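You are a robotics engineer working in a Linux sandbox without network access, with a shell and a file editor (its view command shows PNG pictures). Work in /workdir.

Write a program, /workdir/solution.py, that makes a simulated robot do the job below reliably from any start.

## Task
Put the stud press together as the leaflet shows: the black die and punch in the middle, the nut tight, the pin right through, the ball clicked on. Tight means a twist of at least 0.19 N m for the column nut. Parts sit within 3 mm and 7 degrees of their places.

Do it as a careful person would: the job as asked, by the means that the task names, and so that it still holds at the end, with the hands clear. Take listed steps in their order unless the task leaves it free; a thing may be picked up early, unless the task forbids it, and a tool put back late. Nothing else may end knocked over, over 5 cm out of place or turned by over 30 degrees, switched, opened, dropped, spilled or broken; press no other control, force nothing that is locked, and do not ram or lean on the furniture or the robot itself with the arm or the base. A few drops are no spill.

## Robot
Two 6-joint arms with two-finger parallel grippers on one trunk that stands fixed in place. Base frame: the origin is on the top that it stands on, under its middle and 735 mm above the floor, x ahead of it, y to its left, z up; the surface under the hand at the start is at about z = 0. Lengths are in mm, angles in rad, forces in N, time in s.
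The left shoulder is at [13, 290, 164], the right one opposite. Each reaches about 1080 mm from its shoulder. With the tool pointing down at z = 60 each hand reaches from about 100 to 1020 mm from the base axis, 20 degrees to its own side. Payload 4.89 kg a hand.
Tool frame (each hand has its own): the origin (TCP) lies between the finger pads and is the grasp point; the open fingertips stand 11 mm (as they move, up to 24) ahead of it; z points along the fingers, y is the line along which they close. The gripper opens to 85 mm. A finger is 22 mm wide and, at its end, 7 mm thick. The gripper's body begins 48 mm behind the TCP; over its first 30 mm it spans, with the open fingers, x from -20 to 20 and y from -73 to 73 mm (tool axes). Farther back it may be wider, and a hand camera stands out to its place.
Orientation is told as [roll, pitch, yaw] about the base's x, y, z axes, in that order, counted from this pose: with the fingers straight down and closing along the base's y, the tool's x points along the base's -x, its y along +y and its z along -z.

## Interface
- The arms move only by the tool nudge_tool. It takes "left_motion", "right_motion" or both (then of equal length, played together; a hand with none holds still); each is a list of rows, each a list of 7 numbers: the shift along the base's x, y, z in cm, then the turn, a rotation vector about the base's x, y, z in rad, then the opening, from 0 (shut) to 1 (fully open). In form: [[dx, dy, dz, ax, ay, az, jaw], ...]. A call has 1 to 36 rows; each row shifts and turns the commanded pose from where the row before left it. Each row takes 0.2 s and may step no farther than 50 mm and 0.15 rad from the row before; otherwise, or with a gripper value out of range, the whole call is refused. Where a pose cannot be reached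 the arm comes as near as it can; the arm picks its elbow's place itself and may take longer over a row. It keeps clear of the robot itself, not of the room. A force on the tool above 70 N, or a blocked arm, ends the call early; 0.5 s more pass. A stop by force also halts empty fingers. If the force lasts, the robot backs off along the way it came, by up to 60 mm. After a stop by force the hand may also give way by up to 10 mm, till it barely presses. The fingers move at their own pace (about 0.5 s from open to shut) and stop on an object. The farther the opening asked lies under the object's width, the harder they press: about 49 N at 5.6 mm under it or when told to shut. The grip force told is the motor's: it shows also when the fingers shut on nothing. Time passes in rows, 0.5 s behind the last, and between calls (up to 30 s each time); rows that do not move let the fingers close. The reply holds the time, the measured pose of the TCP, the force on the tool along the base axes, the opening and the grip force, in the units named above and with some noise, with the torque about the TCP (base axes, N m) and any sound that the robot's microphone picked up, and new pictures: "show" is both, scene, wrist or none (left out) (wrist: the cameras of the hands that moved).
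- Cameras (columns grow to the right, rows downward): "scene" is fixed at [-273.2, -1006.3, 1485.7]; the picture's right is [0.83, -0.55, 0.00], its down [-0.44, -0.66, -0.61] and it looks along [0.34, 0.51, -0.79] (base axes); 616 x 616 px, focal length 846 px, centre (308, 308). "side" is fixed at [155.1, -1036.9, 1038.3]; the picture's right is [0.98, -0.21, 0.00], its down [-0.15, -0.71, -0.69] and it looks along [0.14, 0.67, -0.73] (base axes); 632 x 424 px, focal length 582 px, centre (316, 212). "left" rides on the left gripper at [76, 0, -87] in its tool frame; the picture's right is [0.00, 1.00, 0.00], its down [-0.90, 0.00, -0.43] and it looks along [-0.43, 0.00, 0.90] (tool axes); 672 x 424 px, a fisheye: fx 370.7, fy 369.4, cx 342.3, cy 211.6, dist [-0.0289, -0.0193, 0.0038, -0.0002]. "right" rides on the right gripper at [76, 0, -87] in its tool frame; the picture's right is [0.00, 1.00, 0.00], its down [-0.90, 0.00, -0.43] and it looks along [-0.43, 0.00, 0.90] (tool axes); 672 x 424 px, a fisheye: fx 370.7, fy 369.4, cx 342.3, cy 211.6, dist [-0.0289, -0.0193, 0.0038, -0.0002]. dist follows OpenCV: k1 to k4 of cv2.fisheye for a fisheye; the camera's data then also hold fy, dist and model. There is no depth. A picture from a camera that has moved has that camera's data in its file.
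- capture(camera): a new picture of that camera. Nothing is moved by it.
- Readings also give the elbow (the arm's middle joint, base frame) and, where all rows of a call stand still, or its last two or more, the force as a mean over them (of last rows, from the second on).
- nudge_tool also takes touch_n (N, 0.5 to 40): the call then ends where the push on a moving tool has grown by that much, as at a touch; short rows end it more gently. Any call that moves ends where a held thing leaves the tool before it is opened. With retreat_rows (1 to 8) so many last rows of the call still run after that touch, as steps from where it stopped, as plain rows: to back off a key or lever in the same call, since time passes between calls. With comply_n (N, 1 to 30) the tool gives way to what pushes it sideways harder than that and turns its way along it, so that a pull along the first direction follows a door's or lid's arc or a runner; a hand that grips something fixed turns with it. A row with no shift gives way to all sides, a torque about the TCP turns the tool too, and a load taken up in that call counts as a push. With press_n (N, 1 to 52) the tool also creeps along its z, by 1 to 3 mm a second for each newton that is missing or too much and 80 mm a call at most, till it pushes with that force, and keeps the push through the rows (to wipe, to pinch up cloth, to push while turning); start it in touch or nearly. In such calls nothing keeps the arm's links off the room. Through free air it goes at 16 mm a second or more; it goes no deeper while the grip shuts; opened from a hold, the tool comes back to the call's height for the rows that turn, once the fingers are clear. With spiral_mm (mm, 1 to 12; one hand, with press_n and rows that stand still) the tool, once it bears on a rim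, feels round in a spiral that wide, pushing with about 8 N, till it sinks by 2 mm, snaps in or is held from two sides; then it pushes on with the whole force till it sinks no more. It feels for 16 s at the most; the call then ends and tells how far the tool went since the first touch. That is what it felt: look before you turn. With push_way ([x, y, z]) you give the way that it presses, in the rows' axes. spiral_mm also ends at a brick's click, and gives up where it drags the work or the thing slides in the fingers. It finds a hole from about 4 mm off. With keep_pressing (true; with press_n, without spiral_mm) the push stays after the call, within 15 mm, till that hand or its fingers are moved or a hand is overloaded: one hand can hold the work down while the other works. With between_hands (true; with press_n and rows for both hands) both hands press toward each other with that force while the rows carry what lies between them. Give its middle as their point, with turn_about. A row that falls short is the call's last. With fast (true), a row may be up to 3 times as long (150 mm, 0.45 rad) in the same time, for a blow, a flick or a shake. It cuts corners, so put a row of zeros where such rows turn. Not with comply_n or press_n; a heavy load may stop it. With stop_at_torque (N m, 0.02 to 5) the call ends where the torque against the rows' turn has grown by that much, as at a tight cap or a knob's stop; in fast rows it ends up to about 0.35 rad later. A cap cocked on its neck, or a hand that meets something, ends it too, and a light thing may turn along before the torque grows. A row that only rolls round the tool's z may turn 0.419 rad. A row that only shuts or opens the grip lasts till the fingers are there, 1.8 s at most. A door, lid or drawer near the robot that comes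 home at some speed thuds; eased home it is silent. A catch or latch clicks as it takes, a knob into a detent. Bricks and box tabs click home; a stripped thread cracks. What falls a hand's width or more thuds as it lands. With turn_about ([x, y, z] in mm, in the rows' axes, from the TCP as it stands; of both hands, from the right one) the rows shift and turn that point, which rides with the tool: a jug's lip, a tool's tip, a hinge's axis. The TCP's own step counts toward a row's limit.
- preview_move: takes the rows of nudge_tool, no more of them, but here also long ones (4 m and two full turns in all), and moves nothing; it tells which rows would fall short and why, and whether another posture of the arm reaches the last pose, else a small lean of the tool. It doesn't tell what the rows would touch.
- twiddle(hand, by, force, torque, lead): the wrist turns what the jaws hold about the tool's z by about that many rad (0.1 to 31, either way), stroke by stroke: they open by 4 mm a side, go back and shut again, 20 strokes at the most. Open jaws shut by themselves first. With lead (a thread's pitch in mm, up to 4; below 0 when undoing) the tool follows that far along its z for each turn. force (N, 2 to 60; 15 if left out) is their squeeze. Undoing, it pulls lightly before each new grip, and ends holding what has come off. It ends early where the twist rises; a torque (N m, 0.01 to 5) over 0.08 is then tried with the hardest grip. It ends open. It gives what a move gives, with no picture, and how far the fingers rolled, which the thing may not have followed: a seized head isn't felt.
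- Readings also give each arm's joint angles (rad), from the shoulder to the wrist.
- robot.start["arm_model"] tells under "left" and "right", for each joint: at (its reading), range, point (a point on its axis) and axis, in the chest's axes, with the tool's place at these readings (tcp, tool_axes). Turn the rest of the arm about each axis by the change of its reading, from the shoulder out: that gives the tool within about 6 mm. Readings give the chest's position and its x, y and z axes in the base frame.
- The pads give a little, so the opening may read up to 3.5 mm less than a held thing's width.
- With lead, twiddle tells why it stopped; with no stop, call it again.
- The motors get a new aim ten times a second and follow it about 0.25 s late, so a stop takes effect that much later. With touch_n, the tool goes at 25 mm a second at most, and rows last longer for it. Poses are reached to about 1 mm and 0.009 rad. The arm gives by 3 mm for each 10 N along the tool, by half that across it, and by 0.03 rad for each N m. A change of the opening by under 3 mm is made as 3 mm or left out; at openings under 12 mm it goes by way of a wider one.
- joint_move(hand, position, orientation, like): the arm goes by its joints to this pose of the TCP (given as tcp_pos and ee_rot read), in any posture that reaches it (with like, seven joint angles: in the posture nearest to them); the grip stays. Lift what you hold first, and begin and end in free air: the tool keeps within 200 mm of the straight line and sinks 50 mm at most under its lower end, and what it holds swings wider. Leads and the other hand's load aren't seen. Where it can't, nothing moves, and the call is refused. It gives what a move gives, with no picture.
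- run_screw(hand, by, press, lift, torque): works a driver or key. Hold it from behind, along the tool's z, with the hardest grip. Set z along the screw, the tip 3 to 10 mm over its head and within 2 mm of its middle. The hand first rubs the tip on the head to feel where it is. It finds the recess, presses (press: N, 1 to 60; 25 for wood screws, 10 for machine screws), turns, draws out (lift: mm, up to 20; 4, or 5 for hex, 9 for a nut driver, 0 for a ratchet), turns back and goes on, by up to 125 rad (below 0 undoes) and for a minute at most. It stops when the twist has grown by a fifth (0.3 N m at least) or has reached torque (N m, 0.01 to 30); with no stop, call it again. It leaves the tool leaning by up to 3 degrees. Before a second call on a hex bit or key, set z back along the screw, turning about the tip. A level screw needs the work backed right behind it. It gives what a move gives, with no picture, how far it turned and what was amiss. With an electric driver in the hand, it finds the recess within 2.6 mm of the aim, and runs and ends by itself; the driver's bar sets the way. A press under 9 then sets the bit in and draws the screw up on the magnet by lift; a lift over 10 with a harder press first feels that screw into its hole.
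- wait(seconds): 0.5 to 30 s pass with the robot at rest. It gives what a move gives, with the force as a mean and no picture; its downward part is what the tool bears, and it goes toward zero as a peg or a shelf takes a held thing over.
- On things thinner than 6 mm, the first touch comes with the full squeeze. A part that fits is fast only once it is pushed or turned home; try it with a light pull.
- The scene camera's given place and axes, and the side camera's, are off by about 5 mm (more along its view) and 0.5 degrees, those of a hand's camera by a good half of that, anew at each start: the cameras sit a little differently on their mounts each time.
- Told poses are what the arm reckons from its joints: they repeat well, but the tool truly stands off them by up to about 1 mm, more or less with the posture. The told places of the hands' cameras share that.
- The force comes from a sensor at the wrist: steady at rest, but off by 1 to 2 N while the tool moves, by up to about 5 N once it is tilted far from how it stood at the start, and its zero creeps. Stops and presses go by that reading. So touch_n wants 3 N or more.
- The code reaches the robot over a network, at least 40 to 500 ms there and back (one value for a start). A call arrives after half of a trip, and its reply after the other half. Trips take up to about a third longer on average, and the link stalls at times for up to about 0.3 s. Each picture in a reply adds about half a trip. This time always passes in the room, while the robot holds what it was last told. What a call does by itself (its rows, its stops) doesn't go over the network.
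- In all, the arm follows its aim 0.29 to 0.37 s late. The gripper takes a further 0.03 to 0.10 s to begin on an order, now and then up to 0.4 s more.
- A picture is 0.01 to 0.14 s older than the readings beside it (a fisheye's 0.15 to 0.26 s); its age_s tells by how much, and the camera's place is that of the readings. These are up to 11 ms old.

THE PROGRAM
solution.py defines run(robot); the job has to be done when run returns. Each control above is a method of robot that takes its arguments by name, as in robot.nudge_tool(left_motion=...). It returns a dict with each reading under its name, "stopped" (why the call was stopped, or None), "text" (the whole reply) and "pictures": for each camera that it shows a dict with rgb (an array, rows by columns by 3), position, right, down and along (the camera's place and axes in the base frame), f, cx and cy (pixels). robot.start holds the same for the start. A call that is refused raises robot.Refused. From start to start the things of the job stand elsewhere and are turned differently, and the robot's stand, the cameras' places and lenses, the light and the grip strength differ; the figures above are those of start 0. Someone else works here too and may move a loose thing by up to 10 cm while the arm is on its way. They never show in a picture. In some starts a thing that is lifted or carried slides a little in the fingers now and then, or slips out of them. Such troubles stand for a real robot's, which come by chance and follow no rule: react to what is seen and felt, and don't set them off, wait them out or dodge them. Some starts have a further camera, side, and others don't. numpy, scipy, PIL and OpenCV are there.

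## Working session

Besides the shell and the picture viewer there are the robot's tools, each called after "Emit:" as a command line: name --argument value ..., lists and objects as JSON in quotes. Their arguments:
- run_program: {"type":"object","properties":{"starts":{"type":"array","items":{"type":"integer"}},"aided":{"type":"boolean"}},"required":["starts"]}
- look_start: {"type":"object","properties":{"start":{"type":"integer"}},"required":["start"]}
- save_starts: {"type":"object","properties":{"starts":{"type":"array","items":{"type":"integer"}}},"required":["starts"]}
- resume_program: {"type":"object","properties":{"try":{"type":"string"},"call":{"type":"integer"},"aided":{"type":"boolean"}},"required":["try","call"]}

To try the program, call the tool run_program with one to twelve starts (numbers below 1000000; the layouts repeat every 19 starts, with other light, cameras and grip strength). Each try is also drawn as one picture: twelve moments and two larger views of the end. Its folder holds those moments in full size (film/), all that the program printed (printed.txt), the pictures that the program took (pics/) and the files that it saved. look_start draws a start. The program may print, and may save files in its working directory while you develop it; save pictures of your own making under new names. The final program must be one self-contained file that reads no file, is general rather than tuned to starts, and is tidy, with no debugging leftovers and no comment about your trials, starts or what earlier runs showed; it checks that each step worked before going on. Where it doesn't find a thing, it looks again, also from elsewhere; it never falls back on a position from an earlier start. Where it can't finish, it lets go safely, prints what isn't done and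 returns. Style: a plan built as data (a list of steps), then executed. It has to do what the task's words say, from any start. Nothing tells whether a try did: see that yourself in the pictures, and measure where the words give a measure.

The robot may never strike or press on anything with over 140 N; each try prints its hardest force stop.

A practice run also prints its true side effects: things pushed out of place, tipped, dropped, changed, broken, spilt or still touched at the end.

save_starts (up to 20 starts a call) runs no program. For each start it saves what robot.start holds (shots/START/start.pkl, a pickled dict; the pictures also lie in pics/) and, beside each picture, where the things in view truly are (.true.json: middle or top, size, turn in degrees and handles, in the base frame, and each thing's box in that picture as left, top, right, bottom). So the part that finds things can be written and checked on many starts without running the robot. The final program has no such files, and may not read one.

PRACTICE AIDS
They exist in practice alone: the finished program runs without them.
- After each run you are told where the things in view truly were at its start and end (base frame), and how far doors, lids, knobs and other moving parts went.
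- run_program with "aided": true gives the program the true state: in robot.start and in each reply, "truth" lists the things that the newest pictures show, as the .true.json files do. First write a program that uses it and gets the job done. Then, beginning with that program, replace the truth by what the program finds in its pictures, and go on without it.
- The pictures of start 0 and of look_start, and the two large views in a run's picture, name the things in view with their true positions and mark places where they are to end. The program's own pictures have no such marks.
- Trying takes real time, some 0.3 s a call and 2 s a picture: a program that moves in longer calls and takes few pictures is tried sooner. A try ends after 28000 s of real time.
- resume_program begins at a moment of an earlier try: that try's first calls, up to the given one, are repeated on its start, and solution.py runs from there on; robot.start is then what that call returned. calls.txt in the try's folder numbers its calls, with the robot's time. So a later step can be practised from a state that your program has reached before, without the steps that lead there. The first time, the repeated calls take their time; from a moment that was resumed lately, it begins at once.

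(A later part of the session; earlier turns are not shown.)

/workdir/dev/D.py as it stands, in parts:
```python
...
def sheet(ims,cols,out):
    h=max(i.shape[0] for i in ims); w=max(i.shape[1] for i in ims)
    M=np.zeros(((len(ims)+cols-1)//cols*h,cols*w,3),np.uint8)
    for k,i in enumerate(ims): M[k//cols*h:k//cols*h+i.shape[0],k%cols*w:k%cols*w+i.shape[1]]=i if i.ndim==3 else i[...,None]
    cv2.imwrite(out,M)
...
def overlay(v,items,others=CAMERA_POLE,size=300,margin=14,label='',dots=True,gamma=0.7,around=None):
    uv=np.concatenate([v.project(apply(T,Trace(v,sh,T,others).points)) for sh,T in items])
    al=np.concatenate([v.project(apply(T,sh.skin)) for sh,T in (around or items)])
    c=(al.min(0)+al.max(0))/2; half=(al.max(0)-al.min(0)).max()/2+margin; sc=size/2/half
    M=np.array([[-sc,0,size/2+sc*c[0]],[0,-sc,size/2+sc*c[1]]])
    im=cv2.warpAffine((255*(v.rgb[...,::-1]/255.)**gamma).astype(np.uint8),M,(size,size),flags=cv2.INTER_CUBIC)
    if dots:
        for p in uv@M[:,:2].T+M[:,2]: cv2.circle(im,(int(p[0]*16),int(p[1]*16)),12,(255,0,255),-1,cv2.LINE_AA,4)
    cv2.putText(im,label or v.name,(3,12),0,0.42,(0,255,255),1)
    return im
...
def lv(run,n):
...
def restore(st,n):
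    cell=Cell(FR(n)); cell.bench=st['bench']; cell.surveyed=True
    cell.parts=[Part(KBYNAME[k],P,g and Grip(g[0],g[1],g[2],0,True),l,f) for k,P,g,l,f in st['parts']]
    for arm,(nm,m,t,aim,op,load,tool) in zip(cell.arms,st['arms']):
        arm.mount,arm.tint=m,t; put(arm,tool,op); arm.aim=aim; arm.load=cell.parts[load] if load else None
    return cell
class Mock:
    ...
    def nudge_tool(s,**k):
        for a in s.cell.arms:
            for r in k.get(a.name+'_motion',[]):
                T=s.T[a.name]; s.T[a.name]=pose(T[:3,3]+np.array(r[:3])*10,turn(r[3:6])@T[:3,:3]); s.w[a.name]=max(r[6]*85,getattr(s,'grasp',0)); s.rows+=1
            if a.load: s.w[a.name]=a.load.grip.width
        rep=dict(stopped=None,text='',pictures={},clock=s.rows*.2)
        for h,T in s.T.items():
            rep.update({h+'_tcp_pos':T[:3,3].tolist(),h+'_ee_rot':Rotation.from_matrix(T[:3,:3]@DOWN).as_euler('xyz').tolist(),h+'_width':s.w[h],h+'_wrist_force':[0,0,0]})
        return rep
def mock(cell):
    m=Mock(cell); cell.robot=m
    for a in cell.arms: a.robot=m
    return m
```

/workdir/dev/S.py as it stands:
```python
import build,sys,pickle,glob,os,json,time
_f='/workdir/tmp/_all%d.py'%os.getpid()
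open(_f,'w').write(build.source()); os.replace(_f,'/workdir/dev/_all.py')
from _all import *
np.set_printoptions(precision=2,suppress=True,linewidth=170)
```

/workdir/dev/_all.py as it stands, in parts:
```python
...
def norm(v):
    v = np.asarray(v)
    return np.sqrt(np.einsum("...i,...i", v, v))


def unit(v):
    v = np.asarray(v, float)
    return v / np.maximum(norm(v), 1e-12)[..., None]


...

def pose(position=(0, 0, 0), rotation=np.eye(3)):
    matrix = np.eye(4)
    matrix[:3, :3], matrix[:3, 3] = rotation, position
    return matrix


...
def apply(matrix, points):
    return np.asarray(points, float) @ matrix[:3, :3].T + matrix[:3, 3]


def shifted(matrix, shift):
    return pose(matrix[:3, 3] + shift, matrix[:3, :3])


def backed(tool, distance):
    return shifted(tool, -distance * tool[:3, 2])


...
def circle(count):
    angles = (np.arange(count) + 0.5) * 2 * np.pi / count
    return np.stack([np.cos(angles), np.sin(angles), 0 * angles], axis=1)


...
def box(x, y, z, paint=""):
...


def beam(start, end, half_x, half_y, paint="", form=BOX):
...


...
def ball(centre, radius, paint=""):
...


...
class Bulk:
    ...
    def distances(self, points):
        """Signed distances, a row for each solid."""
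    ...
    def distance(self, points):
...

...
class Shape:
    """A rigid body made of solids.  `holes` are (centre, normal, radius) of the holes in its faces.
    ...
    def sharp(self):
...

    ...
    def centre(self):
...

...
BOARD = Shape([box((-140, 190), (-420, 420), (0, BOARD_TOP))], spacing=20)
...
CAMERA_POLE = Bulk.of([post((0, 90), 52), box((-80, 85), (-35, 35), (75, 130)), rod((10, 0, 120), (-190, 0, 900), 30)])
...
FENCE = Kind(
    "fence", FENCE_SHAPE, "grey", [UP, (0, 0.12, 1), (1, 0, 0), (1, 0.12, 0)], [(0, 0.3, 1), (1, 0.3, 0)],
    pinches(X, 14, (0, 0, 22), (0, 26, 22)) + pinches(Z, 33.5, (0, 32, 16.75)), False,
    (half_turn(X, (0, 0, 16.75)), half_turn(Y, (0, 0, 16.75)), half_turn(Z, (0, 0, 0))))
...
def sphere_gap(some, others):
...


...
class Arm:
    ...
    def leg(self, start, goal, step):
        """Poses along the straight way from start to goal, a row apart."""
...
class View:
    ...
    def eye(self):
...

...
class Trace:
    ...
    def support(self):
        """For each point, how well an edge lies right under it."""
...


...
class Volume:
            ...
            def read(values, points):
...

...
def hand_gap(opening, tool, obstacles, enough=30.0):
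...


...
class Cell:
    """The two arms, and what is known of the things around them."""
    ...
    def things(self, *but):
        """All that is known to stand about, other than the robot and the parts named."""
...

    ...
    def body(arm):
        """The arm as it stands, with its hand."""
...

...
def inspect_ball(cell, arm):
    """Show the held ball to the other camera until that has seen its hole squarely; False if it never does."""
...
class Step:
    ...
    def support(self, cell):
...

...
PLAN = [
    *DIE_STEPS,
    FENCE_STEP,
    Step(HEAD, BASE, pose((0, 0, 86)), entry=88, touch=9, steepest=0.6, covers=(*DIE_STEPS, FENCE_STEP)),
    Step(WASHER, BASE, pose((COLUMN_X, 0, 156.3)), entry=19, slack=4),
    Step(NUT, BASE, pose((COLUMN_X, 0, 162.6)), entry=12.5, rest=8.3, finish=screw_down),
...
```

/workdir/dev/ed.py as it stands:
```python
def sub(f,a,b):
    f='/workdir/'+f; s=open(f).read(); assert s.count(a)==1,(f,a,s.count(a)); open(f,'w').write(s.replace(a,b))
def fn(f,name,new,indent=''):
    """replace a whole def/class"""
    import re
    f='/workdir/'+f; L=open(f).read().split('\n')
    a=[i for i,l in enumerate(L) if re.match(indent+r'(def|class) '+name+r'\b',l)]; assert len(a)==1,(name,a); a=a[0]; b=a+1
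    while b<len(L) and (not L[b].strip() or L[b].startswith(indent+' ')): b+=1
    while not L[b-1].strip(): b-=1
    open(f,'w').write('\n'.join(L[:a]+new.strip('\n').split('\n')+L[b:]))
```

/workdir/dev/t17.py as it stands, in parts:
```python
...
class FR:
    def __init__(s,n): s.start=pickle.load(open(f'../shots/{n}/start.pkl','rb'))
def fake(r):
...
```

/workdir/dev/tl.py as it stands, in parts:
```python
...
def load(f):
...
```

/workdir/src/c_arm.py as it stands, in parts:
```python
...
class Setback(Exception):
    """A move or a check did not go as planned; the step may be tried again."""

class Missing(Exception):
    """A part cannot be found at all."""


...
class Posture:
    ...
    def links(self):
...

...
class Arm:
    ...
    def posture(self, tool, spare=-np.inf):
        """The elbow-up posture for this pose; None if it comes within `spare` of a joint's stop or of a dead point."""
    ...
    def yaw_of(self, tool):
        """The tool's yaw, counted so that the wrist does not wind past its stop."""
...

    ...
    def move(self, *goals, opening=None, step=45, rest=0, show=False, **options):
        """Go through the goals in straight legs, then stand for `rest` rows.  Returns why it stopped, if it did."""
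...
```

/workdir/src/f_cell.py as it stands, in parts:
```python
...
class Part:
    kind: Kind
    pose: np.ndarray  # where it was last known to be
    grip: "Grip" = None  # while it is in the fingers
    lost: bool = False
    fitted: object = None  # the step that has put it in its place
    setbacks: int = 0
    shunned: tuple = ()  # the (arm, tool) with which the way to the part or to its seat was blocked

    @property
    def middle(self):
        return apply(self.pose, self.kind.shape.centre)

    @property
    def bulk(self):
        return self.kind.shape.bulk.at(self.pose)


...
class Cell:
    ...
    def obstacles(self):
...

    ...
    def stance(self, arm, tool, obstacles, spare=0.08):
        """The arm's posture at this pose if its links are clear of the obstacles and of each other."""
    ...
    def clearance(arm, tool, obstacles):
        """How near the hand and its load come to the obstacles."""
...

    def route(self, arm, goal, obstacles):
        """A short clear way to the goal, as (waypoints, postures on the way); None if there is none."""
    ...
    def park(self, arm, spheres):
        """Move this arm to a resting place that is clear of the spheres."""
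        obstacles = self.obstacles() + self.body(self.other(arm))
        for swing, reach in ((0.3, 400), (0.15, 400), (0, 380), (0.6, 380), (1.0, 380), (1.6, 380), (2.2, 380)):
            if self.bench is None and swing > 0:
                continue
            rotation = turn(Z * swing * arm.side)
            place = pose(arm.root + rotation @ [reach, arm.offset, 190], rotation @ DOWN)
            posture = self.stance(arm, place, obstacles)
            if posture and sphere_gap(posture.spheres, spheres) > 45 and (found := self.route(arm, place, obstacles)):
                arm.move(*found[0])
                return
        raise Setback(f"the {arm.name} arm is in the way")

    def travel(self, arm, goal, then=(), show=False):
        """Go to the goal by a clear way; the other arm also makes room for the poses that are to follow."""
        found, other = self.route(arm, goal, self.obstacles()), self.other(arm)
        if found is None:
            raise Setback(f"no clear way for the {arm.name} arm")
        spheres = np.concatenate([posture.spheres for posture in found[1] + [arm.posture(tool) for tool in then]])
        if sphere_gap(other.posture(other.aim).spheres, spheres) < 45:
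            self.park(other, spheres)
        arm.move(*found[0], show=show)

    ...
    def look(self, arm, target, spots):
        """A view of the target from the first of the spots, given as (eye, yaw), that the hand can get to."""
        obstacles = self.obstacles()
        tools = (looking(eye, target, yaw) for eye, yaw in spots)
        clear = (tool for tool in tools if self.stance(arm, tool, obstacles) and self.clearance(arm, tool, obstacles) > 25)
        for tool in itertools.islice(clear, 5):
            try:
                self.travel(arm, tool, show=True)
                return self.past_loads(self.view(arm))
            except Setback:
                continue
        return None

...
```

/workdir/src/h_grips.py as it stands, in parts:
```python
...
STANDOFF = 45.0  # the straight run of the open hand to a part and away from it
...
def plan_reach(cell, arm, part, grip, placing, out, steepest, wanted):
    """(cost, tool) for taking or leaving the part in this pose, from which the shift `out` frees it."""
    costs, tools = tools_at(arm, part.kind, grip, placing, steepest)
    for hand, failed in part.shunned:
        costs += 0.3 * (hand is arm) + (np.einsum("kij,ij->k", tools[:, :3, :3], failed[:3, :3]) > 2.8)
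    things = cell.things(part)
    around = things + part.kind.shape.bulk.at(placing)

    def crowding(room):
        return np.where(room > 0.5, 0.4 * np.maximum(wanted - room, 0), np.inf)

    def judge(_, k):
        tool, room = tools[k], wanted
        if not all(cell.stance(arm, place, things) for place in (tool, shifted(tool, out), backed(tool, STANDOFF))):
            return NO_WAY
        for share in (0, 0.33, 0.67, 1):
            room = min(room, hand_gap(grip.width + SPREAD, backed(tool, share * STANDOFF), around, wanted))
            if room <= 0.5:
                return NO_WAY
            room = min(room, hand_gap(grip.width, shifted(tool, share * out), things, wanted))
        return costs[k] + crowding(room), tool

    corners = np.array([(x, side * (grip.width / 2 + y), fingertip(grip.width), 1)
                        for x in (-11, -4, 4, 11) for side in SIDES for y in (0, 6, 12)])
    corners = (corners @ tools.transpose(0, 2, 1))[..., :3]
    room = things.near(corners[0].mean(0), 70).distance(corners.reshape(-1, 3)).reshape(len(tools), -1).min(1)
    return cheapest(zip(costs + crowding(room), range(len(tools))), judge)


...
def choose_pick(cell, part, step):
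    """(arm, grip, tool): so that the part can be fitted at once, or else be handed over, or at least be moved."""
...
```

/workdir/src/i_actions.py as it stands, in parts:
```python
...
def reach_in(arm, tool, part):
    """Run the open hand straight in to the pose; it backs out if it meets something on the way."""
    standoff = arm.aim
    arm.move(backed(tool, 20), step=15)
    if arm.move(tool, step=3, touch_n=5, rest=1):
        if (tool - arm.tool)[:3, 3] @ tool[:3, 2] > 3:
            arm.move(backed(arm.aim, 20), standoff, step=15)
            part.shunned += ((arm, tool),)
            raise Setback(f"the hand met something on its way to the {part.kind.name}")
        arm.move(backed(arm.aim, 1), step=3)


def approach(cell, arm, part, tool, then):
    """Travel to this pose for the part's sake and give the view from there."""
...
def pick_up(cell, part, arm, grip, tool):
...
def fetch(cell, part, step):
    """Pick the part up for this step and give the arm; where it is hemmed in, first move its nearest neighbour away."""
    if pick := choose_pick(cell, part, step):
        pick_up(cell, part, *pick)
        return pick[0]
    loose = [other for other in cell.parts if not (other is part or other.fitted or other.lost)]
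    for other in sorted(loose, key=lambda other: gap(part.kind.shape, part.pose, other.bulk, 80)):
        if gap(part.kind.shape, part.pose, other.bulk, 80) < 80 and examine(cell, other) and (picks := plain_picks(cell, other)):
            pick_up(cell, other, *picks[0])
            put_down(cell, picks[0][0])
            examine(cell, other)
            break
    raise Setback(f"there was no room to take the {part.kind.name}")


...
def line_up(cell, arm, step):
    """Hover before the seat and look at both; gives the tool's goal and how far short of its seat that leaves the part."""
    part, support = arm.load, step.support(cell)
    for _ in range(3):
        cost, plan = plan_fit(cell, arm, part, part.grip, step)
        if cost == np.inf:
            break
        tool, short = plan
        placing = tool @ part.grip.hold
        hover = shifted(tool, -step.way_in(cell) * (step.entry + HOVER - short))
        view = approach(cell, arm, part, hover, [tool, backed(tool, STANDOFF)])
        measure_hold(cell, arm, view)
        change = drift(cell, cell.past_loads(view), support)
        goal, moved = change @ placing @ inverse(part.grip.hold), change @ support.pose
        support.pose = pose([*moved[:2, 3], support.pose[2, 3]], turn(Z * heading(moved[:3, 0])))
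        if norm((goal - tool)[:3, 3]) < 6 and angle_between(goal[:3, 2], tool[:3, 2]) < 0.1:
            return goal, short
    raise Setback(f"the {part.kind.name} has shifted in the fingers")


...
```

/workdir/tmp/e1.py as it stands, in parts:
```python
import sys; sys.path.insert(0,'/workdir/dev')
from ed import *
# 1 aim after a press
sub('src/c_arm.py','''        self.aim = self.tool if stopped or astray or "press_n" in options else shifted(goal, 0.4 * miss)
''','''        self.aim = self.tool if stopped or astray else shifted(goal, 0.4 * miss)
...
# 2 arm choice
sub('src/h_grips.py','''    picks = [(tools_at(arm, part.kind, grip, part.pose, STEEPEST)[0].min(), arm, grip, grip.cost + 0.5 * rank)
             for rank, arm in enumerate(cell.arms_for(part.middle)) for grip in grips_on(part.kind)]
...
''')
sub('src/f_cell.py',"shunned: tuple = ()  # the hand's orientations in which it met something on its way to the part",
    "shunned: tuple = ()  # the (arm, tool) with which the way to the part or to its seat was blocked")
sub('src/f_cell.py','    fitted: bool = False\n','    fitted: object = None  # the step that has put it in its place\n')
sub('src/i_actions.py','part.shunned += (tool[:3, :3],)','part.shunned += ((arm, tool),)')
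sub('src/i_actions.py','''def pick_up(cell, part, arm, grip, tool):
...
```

```bash
cd /workdir && cat > tmp/e2.py <<'EOF'
import sys; sys.path.insert(0,'/workdir/dev')
from ed import *
sub('src/c_arm.py','''class Missing(Exception):''','''class Blocked(Setback):
    """No way was found for a move, so that it was not begun."""


class Missing(Exception):''')
sub('src/f_cell.py','raise Setback(f"the {arm.name} arm is in the way")','raise Blocked(f"the {arm.name} arm is in the way")')
sub('src/f_cell.py','raise Setback(f"no clear way for the {arm.name} arm")','raise Blocked(f"no clear way for the {arm.name} arm")')
sub('src/f_cell.py',"shunned: tuple = ()  # the (arm, tool) with which the way to the part or to its seat was blocked",
 "shunned: tuple = ()  # (arm, tool, setbacks so far) for each failure to get to the part or to its seat")
sub('src/h_grips.py','''    for hand, failed in part.shunned:
        costs += 0.3 * (hand is arm) + (np.einsum("kij,ij->k", tools[:, :3, :3], failed[:3, :3]) > 2.8)
''','''    for hand, failed, setbacks in part.shunned:
        alike = (np.einsum("kij,ij->k", tools[:, :3, :3], failed[:3, :3]) > 2.8) & (norm((tools - failed)[:, :3, 3]) < 150)
        costs[alike] += np.inf if hand is arm and setbacks == part.setbacks else 1
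''')
sub('src/i_actions.py','''            part.shunned += ((arm, tool),)
            raise Setback(f"the hand met''','''            part.shunned += ((arm, tool, part.setbacks),)
            raise Setback(f"the hand met''')
sub('src/i_actions.py','''    except Setback:
        part.shunned += ((arm, tool),)
''','''    except Setback:
        part.shunned += ((arm, tool, part.setbacks),)
''')
sub('src/i_actions.py','''    if pick := choose_pick(cell, part, step):
        pick_up(cell, part, *pick)
        return pick[0]
''','''    for pick in itertools.takewhile(bool, (choose_pick(cell, part, step) for _ in range(10))):
        with suppress(Blocked):
            pick_up(cell, part, *pick)
            return pick[0]
''')
sub('src/i_actions.py','''        view = approach(cell, arm, part, hover, [tool, backed(tool, STANDOFF)])
''','''        try:
            view = approach(cell, arm, part, hover, [tool, backed(tool, STANDOFF)])
        except Blocked:
            continue
''')
sub('src/i_actions.py','''    part, support = arm.load, step.support(cell)
    for _ in range(3):''','''    part, support = arm.load, step.support(cell)
    for _ in range(5):''')
sub('src/i_actions.py','raise Setback(f"the {part.kind.name} has shifted in the fingers")','raise Setback(f"the {part.kind.name}, as it sits in the fingers, cannot be brought before its seat")')
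EOF
python3 tmp/e2.py; cat > dev/t40.py <<'EOF'
from D import *
v=lv('020_start2',40); cell=restore(v.state,2); mock(cell)
part=[p for p in cell.parts if p.kind is FENCE][0]
part.pose=lv('020_start2',41).parts[cell.parts.index(part)][1]
arm,grip,tool=choose_pick(cell,part,PLAN[3]); arm.move(opening=24)
goal=backed(tool,45); ob=cell.obstacles()
print(arm.name,arm.aim[:3,3],arm.yaw_of(arm.aim),goal[:3,3],goal[:3,2],arm.yaw_of(goal),cell.clearance(arm,goal,ob))
print(cell.route(arm,goal,ob) is not None)
out=unit((goal[:3,3]-arm.root)*[1,1,0])
for nm,d in (('up',Z),('out',out),('back',-goal[:3,2])):
    print(nm,[(s,next((sp for sp in (0.08,0.03,0,-0.1) if cell.stance(arm,shifted(goal,d*s),ob,sp)),None),round(cell.clearance(arm,shifted(goal,d*s),ob))) for s in (0,20,40,60,80,100,160)])
print(CAMERA_POLE.distances(arm.posture(shifted(goal,Z*50)).links[9:,:3]).min(0)-arm.posture(goal).links[9:,3])
EOF
cd dev && python3 t40.py
```

```text
left [148.33  51.55 173.06] -3.7319235830222324 [90.56 80.8  77.29] [ 0.05 -0.25 -0.97] 1.7550515094326284 18.13057427475518
False
up [(0, 0.08, 18), (20, -0.1, 26), (40, None, 26), (60, None, 26), (80, None, 27), (100, None, 30), (160, None, 30)]
out [(0, 0.08, 18), (20, 0.08, 9), (40, 0.08, -11), (60, 0.08, -27), (80, 0.08, -27), (100, 0.08, -27), (160, 0.08, 9)]
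back [(0, 0.08, 18), (20, -0.1, 30), (40, None, 30), (60, None, 30), (80, None, 30), (100, None, 30), (160, None, 30)]
[282.85 302.01 321.19 340.38 359.59 378.8  398.03 417.26 412.37 447.08 487.84 503.84 470.5  437.82 405.94 375.03 345.3  317.03 290.56 266.29 272.47 233.55 196.09 160.79
 166.98 136.28 116.66 121.44 111.08 100.71]
```

```bash
cd /workdir && sed -n 208,230p runs/020_start3/log.txt | cut -c1-200; grep -n "^ *31[5-9]\|^ *32[0-2]" runs/020_start3/calls.txt | cut -c1-330; ls runs/020_start3 | grep -v "^v0\|^state" | tr '\n' ' '; ls runs/020_start3/film
```

```text
 1032 #302 is_seated pin True ['v126'] like 0.78 off [-0.4 -0.4 -0.6] drift [-0.2 0.4 0.0 2.8] cpu0.3
 1032 #302 == STEP 15 ball rss 294
 1040 #304 examine ball ['v127', 'v128'] [518.5 349.0 24.3] moved 0.14 tilt 0 [0.94] cpu0.5
 1057 #307 examine_ball 5 [0.0 0.0 -1.0] cpu0.5
 1057 #307 choose_pick left lean 1 w 30.80 cost 0.18 mid [-0.0 0.0 14.9] rel 0 cpu0.1
 1062 #309     like 0.95
 1065 #311 reach_in corr [-0.3 -0.0 0.2] miss [-0.5 -0.1 0.0]  cpu0.0
 1070 #313 pick_up width 31.30 F [-0.1 0.1 -1.4] cpu0.1
 1070 #314 measure_hold v133 d [-0.2 -0.5 -0.0] rot 0.00 sup 0.90 cpu0.1
 1080 #318     STOP stopped in row 25 (right hand): the arm was blocked; the commanded pose is now the measured one  _m
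 1086 #318 !! inspect_ball the right arm did not get where it was sent (stopped in row 25 (right hand): the arm was blocked; th
 1086 #318 !! make_ready the right arm did not get where it was sent (stopped in row 25 (right hand): the arm was blocked; th
 1086 #319 measure_hold v134 d [-0.5 0.1 -0.1] rot 0.00 sup 0.84 cpu0.1
 1092 #323 inspect_ball True [6.0 7.0 100.0] cpu0.6
 1095 #324 measure_hold v136 d [-0.2 -0.6 -0.0] rot -0.00 sup 0.88 cpu0.1
 1095 #324 line_up drift [-1.6 0.2 0.2 1.7] short 1.30 lean 5 yaw -1.05 cpu0.3
 1100 #326     touch off [-0.0 -0.1 0.1] F [-0.4 0.1 1.1] w 31.30 stopped in row 11 (left hand): the force on the tool changed 
 1103 #328 is_seated ball True ['v137'] like 0.93 off [0.5 -0.6 0.4] drift [-0.1 0.3 0.2 -1.1] cpu0.1
 1110 #332     touch off [-0.6 -2.1 24.5] F [-0.6 0.6 1.2] w 0.00 stopped in row 6 (left hand): the force on the tool changed  
 1110 #333     heard snap
 1113 #333     press off [-1.3 -3.6 21.6] F [-7.4 1.2 39.8] w 0.00  snap
 1126 #337 is_seated ball True ['v139', 'v140'] like 0.93 off [-0.2 -0.3 0.3] drift [1.7 0.7 0.3 1.7] cpu0.3
 1135 #341     touch off [1.7 -3.0 22.7] F [-0.4 0.3 1.8] w 0.00 stopped in row 6 (right hand): the force on the tool changed 
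315:315 1071.7 s nudge_tool
316:316 1075.7 s nudge_tool
317:317 1080.0 s nudge_tool
318:318 1085.5 s nudge_tool
319:319 1085.7 s capture
320:320 1086.8 s nudge_tool
321:321 1088.0 s nudge_tool
322:322 1090.4 s nudge_tool
calls.txt film film.png log.txt pics printed.txt solution.py v100_examine_black_punch.pkl v101_examine_black_punch.pkl v102_pick_up_black_punch.pkl v103_line_up_black_punch.pkl v104_fit_in_black_punch.pkl v105_line_up_black_punch.pkl v106_carry_out_black_punch.pkl v107_examine_brass_punch.pkl v108_examine_brass_punch.pkl v109_pick_up_brass_punch.pkl v110_line_up_brass_punch.pkl v111_fit_in_brass_punch.pkl v112_line_up_brass_punch.pkl v113_carry_out_brass_punch.pkl v114_look_over_lever.pkl v115_second_look_lever.pkl v116_second_look_lever.pkl v117_examine_lever.pkl v118_examine_lever.pkl v119_pick_up_lever.pkl v120_line_up_lever.pkl v121_carry_out_lever.pkl v122_examine_pin.pkl v123_examine_pin.pkl v124_pick_up_pin.pkl v125_line_up_pin.pkl v126_carry_out_pin.pkl v127_examine_ball.pkl v128_examine_ball.pkl v129_examine_ball_ball.pkl v130_examine_ball_ball.pkl v131_examine_ball_ball.pkl v132_pick_up_ball.pkl v133_inspect_ball_ball.pkl v134_inspect_ball_ball.pkl v135_inspect_ball_ball.pkl v136_line_up_ball.pkl v137_carry_out_ball.pkl v138_come_over_ball.pkl v139_second_look_ball.pkl v140_second_look_ball.pkl v141_come_over_ball.pkl v142_look_over_ball.pkl v143_second_look_ball.pkl v144_second_look_ball.pkl v145_second_look_ball.pkl v146_second_look_ball.pkl v147_second_look_ball.pkl v148_second_look_ball.pkl v149_second_look_ball.pkl v150_second_look_ball.pkl 00_0s.png
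01_42s.png
02_99s.png
03_142s.png
04_182s.png
05_261s.png
06_325s.png
07_449s.png
08_599s.png
09_865s.png
10_1015s.png
11_1185s.png
```

```bash
cd /workdir && grep -h " press off" runs/020_start*/log.txt | cut -c1-100; cat > dev/t41.py <<'EOF'
from D import *
v=lv('020_start3',134); cell=restore(v.state,3); L,R=cell.arms
for a in cell.arms: print(a.name,a.tool[:3,3],a.tool[:3,2],a.yaw_of(a.tool),a.opening,a.posture(a.tool).roll,a.posture(a.tool).turret)
p=R.posture(R.tool); q=L.posture(L.tool); th=cell.things()
print('links',(th.distance(p.links[9:,:3])-p.links[9:,3]).min(),'hand',cell.clearance(R,R.tool,th),'vs left',sphere_gap(p.spheres,q.spheres),sphere_gap(p.links,q.spheres),sphere_gap(p.hand,q.links),hand_gap(85,R.tool,cell.body(L)))
print('self',sphere_gap(p.hand,p.trunk),sphere_gap(p.wrist,p.trunk),sphere_gap(p.hand,p.forearm[:-2]))
v=lv('020_start3',133); cell=restore(v.state,3); L,R=cell.arms; m=mock(cell)
for a in cell.arms: print(a.name,a.tool[:3,3],a.tool[:3,2],a.yaw_of(a.tool))
mv=Arm.move
def logged(self,*g,**k):
    print('move',self.name,[(x[:3,3].round(),x[:3,2].round(2),round(self.yaw_of(x),2)) for x in g])
    if self is R and g:
        poses=[]
        for s,e in zip((self.aim,)+g,g): poses+=poses[-1:]+self.leg(s,e,45)
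        for i,t in enumerate(poses):
            p=self.posture(t); q=L.posture(L.tool)
            print(i+1,t[:3,3].round(),t[:3,2].round(2),'roll %.2f tur %.2f'%(p.roll,p.turret),next((sp for sp in (0.3,0.2,0.1,0.03,0,-0.1) if self.posture(t,sp)),None),'L %.0f'%sphere_gap(p.spheres,q.spheres),'th %.0f'%(th.distance(p.links[9:,:3])-p.links[9:,3]).min(),'%.0f'%cell.clearance(R,t,th),'self %.0f %.0f %.0f'%(sphere_gap(p.hand,p.trunk),sphere_gap(p.wrist,p.trunk),sphere_gap(p.hand,p.forearm[:-2])))
        raise SystemExit
    return mv(self,*g,**k)
Arm.move=logged
Cell.view=lambda s,a:v
inspect_ball(cell,L)
EOF
cd dev && python3 t41.py
```

```text
 1328 #361     press off [12.5 1.1 28.3] F [-8.3 -1.3 40.7] w 0.00  snap
  990 #299     press off [0.3 0.1 18.5] F [-7.3 2.0 39.9] w 0.00  snap
 1385 #341     press off [0.9 -4.0 21.8] F [-6.8 2.2 39.4] w 0.00  snap
 1044 #283     press off [2.2 -2.3 21.7] F [-6.5 -0.1 40.3] w 0.00  snap
 1147 #297     press off [9.3 -4.5 27.0] F [-7.2 1.6 40.4] w 0.00  snap
 1128 #302     press off [-0.2 -2.3 21.4] F [-6.4 2.5 39.4] w 0.00  snap
 1113 #333     press off [-1.3 -3.6 21.6] F [-7.4 1.2 39.8] w 0.00  snap
 1071 #335     press off [6.4 -8.9 22.7] F [-7.1 2.8 42.2] w 0.00  snap
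 1236 #332     press off [-0.7 -1.9 22.0] F [-6.8 1.4 38.8] w 0.00  snap
left [339.    0.3 249.8] [ 0.18 -0.8  -0.57] -1.83029297412522 0.0 -1.213380929019952 -0.3437303024264309
right [ 481.3 -134.2  248.1] [-0.72  0.69  0.07] 1.8863781099775172 85.0 2.7078529649928287 -0.02492424783520264
links 28.44058603804794 hand 30.0 vs left 143.81223148720818 251.461682167918 286.40254501676804 30.0
self 215.74616296438973 288.41265881465034 148.92465134230082
left [517.8 348.8  94.2] [ 0.03  0.01 -1.  ] 0.0040775063684877
right [401.1 -90.3 208.2] [-0.  0. -1.] 1.564
move right []
move right [(array([ 482., -410.,  354.]), array([ 0.,  0., -1.]), -0.3)]
1 [ 407. -113.  219.] [-0.  0. -1.] roll 1.00 tur 0.43 0.3 L 338 th 161 30 self 332 252 167
2 [ 413. -136.  229.] [-0.  0. -1.] roll 0.92 tur 0.38 0.3 L 363 th 161 30 self 323 251 163
3 [ 419. -159.  239.] [-0.  0. -1.] roll 0.84 tur 0.32 0.3 L 388 th 160 30 self 313 252 160
4 [ 424. -182.  250.] [-0.  0. -1.] roll 0.77 tur 0.27 0.3 L 414 th 160 30 self 304 252 157
5 [ 430. -205.  260.] [-0.  0. -1.] roll 0.69 tur 0.21 0.3 L 433 th 160 30 self 297 253 154
6 [ 436. -227.  271.] [-0.  0. -1.] roll 0.61 tur 0.15 0.3 L 431 th 160 30 self 292 255 152
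7 [ 442. -250.  281.] [-0.  0. -1.] roll 0.54 tur 0.09 0.3 L 429 th 160 30 self 287 258 150
8 [ 447. -273.  292.] [-0.  0. -1.] roll 0.47 tur 0.03 0.3 L 428 th 159 30 self 284 260 148
9 [ 453. -296.  302.] [-0.  0. -1.] roll 0.39 tur -0.03 0.3 L 428 th 159 30 self 282 262 148
10 [ 459. -319.  312.] [-0.  0. -1.] roll 0.32 tur -0.08 0.3 L 428 th 159 30 self 282 265 147
11 [ 465. -342.  323.] [-0.  0. -1.] roll 0.24 tur -0.14 0.3 L 429 th 159 30 self 283 268 148
12 [ 470. -364.  333.] [-0.  0. -1.] roll 0.16 tur -0.20 0.3 L 430 th 159 30 self 286 271 149
13 [ 476. -387.  344.] [-0.  0. -1.] roll 0.08 tur -0.25 0.3 L 432 th 159 30 self 288 275 150
14 [ 482. -410.  354.] [ 0.  0. -1.] roll -0.00 tur -0.30 0.3 L 434 th 160 30 self 292 276 152
```

```bash
cd /workdir/dev && python3 - <<'EOF'
s=open('t41.py').read()
s=s.replace("if self is R and g:","if self is R and len(g)>1:")
s=s.replace("'th %.0f'%(th.distance(p.links[9:,:3])-p.links[9:,3]).min(),","'th %.0f'%(th.distance(p.links[9:,:3])-p.links[9:,3]).min(),(lambda D:np.unravel_index(D.argmin(),D.shape))(th.distances(p.links[9:,:3])-p.links[9:,3]).__repr__().replace('np.int64',''),")
s=s.replace("v=lv('020_start3',133)","print(p.links[9:].round(),len(th.half),th.centre[[int(i) for i in (th.distances(p.links[9:,:3])-p.links[9:,3]).min(1).argsort()[:2]],0])\nv=lv('020_start3',133)")
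open('t41.py','w').write(s)
EOF
python3 t41.py | tail -75 | cut -c1-200
```

```text
left [339.    0.3 249.8] [ 0.18 -0.8  -0.57] -1.83029297412522 0.0 -1.213380929019952 -0.3437303024264309
right [ 481.3 -134.2  248.1] [-0.72  0.69  0.07] 1.8863781099775172 85.0 2.7078529649928287 -0.02492424783520264
links 28.44058603804794 hand 30.0 vs left 143.81223148720818 251.461682167918 286.40254501676804 30.0
self 215.74616296438973 288.41265881465034 148.92465134230082
[[  95. -283.  207.   56.]
 [ 126. -284.  250.   56.]
 [ 158. -284.  293.   56.]
 [ 189. -285.  335.   56.]
 [ 221. -286.  378.   56.]
 [ 252. -287.  421.   56.]
 [ 284. -287.  464.   56.]
 [ 315. -288.  507.   56.]
 [ 315. -286.  507.   60.]
 [ 313. -356.  507.   60.]
 [ 312. -426.  507.   60.]
 [ 312. -426.  507.   44.]
 [ 355. -426.  485.   44.]
 [ 399. -427.  463.   44.]
 [ 443. -427.  441.   44.]
 [ 487. -427.  419.   44.]
 [ 531. -427.  397.   44.]
 [ 575. -427.  375.   44.]
 [ 618. -428.  353.   44.]
 [ 662. -428.  331.   44.]
 [ 662. -435.  331.   44.]
 [ 663. -390.  331.   44.]
 [ 664. -346.  331.   44.]
 [ 665. -301.  331.   44.]
 [ 666. -301.  341.   44.]
 [ 661. -301.  287.   44.]
 [ 656. -301.  232.   44.]
 [ 667. -311.  231.   44.]
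 [ 644. -289.  233.   44.]
 [ 620. -266.  235.   44.]] 75 [[ 659.45  -20.08  126.95]
 [1010.95  -60.08  725.45]]
left [517.8 348.8  94.2] [ 0.03  0.01 -1.  ] 0.0040775063684877
right [401.1 -90.3 208.2] [-0.  0. -1.] 1.564
move right []
move right [(array([ 482., -410.,  354.]), array([ 0.,  0., -1.]), -0.3)]
move left [(array([424., 164., 227.]), array([ 0.12, -0.48, -0.87]), -0.97), (array([340.,   0., 250.]), array([ 0.18, -0.8 , -0.57]), -1.83)]
move right [(array([ 481., -129.,  246.]), array([-0.72,  0.69,  0.09]), 1.94), (array([401., -54., 257.]), array([-0.72,  0.69,  0.09]), 1.94)]
1 [ 482. -398.  349.] [-0.03  0.03 -1.  ] roll 0.08 tur -0.28 0.3 L 290 th 160 ((18), (0)) 30 self 290 277 148
2 [ 482. -386.  345.] [-0.07  0.07 -1.  ] roll 0.16 tur -0.27 0.3 L 290 th 160 ((18), (0)) 30 self 289 278 145
3 [ 482. -373.  340.] [-0.11  0.1  -0.99] roll 0.25 tur -0.26 0.3 L 291 th 160 ((18), (0)) 30 self 289 279 142
4 [ 482. -361.  335.] [-0.15  0.14 -0.98] roll 0.34 tur -0.24 0.3 L 291 th 160 ((18), (0)) 30 self 288 280 139
5 [ 481. -349.  331.] [-0.2   0.19 -0.96] roll 0.44 tur -0.23 0.3 L 292 th 161 ((18), (0)) 30 self 287 281 137
6 [ 481. -337.  326.] [-0.25  0.24 -0.94] roll 0.54 tur -0.23 0.3 L 292 th 161 ((18), (0)) 30 self 287 282 136
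7 [ 481. -325.  321.] [-0.3   0.28 -0.91] roll 0.64 tur -0.22 0.3 L 292 th 161 ((18), (0)) 30 self 286 283 136
8 [ 481. -312.  317.] [-0.35  0.34 -0.87] roll 0.75 tur -0.22 0.3 L 291 th 161 ((19), (27)) 30 self 285 283 136
9 [ 481. -300.  312.] [-0.41  0.39 -0.83] roll 0.87 tur -0.21 0.3 L 283 th 147 ((19), (27)) 30 self 284 283 138
10 [ 481. -288.  307.] [-0.46  0.44 -0.77] roll 0.99 tur -0.21 0.3 L 274 th 133 ((19), (27)) 30 self 283 283 140
11 [ 481. -276.  303.] [-0.51  0.49 -0.71] roll 1.11 tur -0.20 0.3 L 262 th 120 ((19), (27)) 30 self 278 284 144
12 [ 481. -263.  298.] [-0.56  0.53 -0.64] roll 1.24 tur -0.19 0.3 L 251 th 108 ((19), (27)) 30 self 269 284 148
13 [ 481. -251.  293.] [-0.6   0.57 -0.56] roll 1.37 tur -0.18 0.3 L 239 th 98 ((19), (27)) 30 self 261 284 153
14 [ 481. -239.  289.] [-0.64  0.6  -0.48] roll 1.51 tur -0.17 0.3 L 228 th 89 ((19), (27)) 30 self 254 285 157
15 [ 481. -227.  284.] [-0.66  0.63 -0.4 ] roll 1.65 tur -0.16 0.3 L 217 th 81 ((19), (27)) 30 self 247 285 156
16 [ 481. -215.  279.] [-0.69  0.65 -0.33] roll 1.79 tur -0.15 0.3 L 206 th 76 ((19), (27)) 30 self 241 286 155
17 [ 481. -202.  274.] [-0.7   0.67 -0.25] roll 1.93 tur -0.13 0.3 L 196 th 72 ((19), (27)) 30 self 235 286 154
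18 [ 481. -190.  270.] [-0.71  0.68 -0.18] roll 2.07 tur -0.12 0.3 L 185 th 69 ((19), (27)) 30 self 229 287 153
19 [ 481. -178.  265.] [-0.72  0.68 -0.12] roll 2.22 tur -0.10 0.3 L 175 th 67 ((19), (27)) 30 self 225 287 152
20 [ 481. -166.  260.] [-0.72  0.69 -0.06] roll 2.36 tur -0.08 0.3 L 166 th 65 ((23), (28)) 30 self 221 287 151
21 [ 481. -153.  256.] [-0.73  0.69 -0.  ] roll 2.50 tur -0.06 0.3 L 156 th 50 ((23), (28)) 30 self 218 288 150
22 [ 481. -141.  251.] [-0.72  0.69  0.05] roll 2.64 tur -0.04 0.3 L 147 th 36 ((23), (28)) 30 self 215 288 149
23 [ 481. -129.  246.] [-0.72  0.69  0.09] roll 2.78 tur -0.02 0.2 L 139 th 22 ((23), (28)) 30 self 214 289 148
24 [ 481. -129.  246.] [-0.72  0.69  0.09] roll 2.78 tur -0.02 0.2 L 139 th 22 ((23), (28)) 30 self 214 289 148
25 [ 454. -104.  250.] [-0.72  0.69  0.09] roll 2.79 tur 0.03 0.2 L 102 th 22 ((23), (27)) 30 self 217 288 152
26 [428. -79. 253.] [-0.72  0.69  0.09] roll 2.80 tur 0.08 0.2 L 66 th 34 ((23), (27)) 30 self 221 288 155
27 [401. -54. 257.] [-0.72  0.69  0.09] roll 2.81 tur 0.13 0.2 L 30 th 57 ((23), (27)) 29 self 224 288 158
```

```bash
cd /workdir/dev && cat v.py | head -40; python3 v.py 020_start3 134 -full; python3 - <<'EOF'
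import json,glob
for n in (0,1,3,4,7,10,13,15):
    f=sorted(glob.glob(f'/workdir/shots/{n}/pics/*scene.true.json'))
    d=json.load(open(f[0])); d=d if isinstance(d,list) else d.get('things',d)
    print(n,[t['name'] for t in d if t['name'] not in('stud die','eyelet die','stud punch','eyelet punch','return spring')])
EOF
```

```text
"""v.py run n1 n2 ... [-m margin] [-s size] [-at x,y,z] : crops around the held part / given point, with model dots"""
from D import *
import argparse
ap=argparse.ArgumentParser(); ap.add_argument('items',nargs='+'); ap.add_argument('-m',type=float,default=90); ap.add_argument('-s',type=int,default=400); ap.add_argument('-c',type=int,default=4)
ap.add_argument('-at'); ap.add_argument('-full',action='store_true'); ap.add_argument('-dots',action='store_true'); ap.add_argument('-t'); a=ap.parse_args()
ims=[]
for it in a.items:
    if 'start' in it: run=it; continue
    v=lv(run,int(it)); lab=run.split('_')[1][5:]+' '+v.name
    if a.t and v.truth: print(lab,[(t['name'].split()[0],[int(x) for x in t['centre']],t['tilt']) for t in v.truth if any(w in t['name'] for w in a.t.split(','))])
    if a.full: v.name=lab; ims.append(plain(v,a.s/672)); continue
    if a.at: P=apply(v.bench,[float(x) for x in a.at.split(',')])
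    elif v.load: k,T=held(v); P=apply(T,k.shape.centre)
    else: P=apply(v.arm.tool,(0,0,55))
    items=[(p[0].shape,p[1]) for p in v.parts if not p[2] and not p[3]]+([(held(v)[0].shape,held(v)[1])] if v.load else [])
    ims.append(overlay(v,items,things_of(v),size=a.s,margin=a.m,dots=a.dots,label=lab,around=[(Shape([ball((0,0,0),1)],spacing=.5),pose(P))],gamma=.8))
sheet(ims,min(a.c,len(ims)),'../tmp/o.png')
0 ['edge fence', 'press head', 'thick washer', 'press lever', 'pivot pin', 'column nut', 'handle ball']
1 ['edge fence', 'press head', 'thick washer', 'press lever', 'pivot pin', 'column nut', 'handle ball']
3 ['edge fence', 'press head', 'thick washer', 'press lever', 'pivot pin', 'column nut', 'handle ball']
4 ['edge fence', 'press head', 'thick washer', 'press lever', 'pivot pin', 'column nut', 'handle ball']
7 ['edge fence', 'press head', 'thick washer', 'press lever', 'pivot pin', 'column nut', 'handle ball']
10 ['edge fence', 'press head', 'thick washer', 'press lever', 'pivot pin', 'column nut', 'handle ball']
13 ['edge fence', 'press head', 'thick washer', 'press lever', 'pivot pin', 'column nut', 'handle ball']
15 ['edge fence', 'press head', 'thick washer', 'press lever', 'pivot pin', 'column nut', 'handle ball']
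```

View /workdir/tmp/o.png

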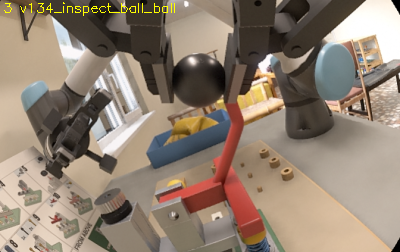

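```bash
cd /workdir/dev && cat > t42.py <<'EOF'
from D import *
v=lv('020_start3',134); cell=restore(v.state,3); L,R=cell.arms
p=R.posture(R.tool)
leaf=Shape([beam((236, 40, -9), (393, 40, 262), 15, 218)],spacing=6)
links=Shape([ball(s[:3],s[3]) for s in p.wrist],spacing=8)
a=overlay(v,[(leaf,v.bench),(links,np.eye(4))],CAMERA_POLE,size=700,margin=120,around=[(Shape([ball((0,0,0),1)],spacing=.5),pose((600,-240,220)))],gamma=.7)
b=overlay(v,[(leaf,v.bench)],CAMERA_POLE,size=700,margin=120,dots=False,around=[(Shape([ball((0,0,0),1)],spacing=.5),pose((600,-240,220)))],gamma=.7)
sheet([a,b],2,'../tmp/o.png')
EOF
sed -i 's/    uv=np.concatenate(\[v.project(apply(T,Trace(v,sh,T,others).points)) for sh,T in items\])/    uv=np.concatenate([v.project(apply(T,sh.outline(apply(inverse(T),v.eye))[0] if others is CAMERA_POLE else Trace(v,sh,T,others).points)) for sh,T in items])/' D.py; python3 t42.py
```

```text
(no output)
```

View /workdir/tmp/o.png

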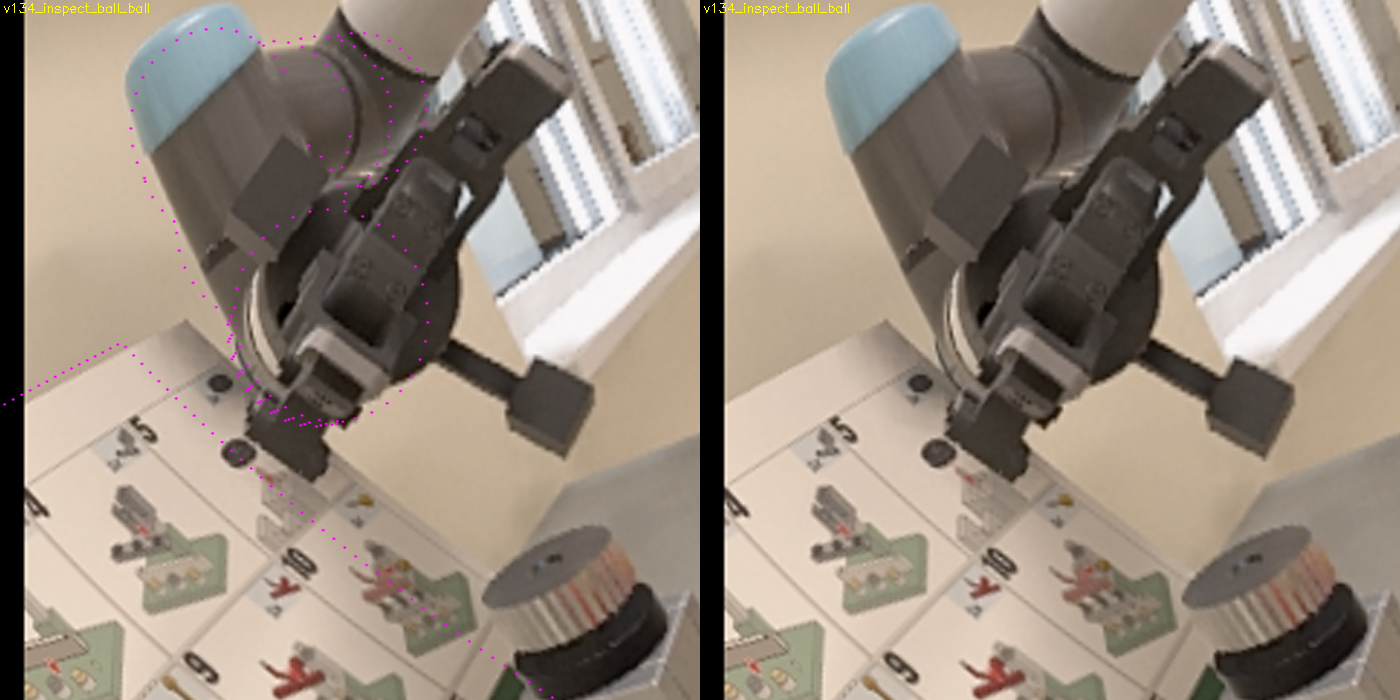

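```bash
cd /workdir/dev && ls ../shots | tr '\n' ' '; cat > t43.py <<'EOF'
from D import *
B={**{k:(345,-60) for k in (0,3,5,6)},1:(345,40),9:(345,40),**{k:(345,-10) for k in (4,8,11,12,14,16,17,18)},13:(345,90),2:(295,-10),7:(295,-10),10:(295,-60),15:(295,40)}
def proj(p,P):
    d=P-np.array(p['position']); z=d@np.array(p['along']); return np.stack([p['cx']+p['f']*(d@np.array(p['right']))/z,p['cy']+p['f']*(d@np.array(p['down']))/z],-1)
ims=[]
for n in map(int,sys.argv[1:]):
    st=pickle.load(open(f'../shots/{n}/start.pkl','rb')); p=st['pictures']['scene']; im=p['rgb'][...,::-1].copy(); b=pose((*B[n%19],0))
    for sh in (Shape([beam((236, 40, -9), (393, 40, 262), 15, 218)],spacing=12),BOARD,Shape([box((-115, 230), (-820, -553), (0, 90))],spacing=14),Shape([box((-420, 440), (-680, 630), (-1, 0))],spacing=25)):
        for u in proj(p,apply(b,sh.sharp[0])): cv2.circle(im,(int(u[0]),int(u[1])),1,(255,0,255),-1)
    im=cv2.resize(im,None,fx=.62,fy=.62,interpolation=cv2.INTER_AREA); cv2.putText(im,str(n),(3,16),0,0.6,(0,255,255),2); ims.append(im)
sheet(ims,4,'../tmp/o.png')
EOF
python3 t43.py 0 1 2 3 4 5 6 7 8 9 10 13
```

```text
0 1 10 11 12 13 14 15 16 17 18 2 3 4 5 6 7 8 9 
```

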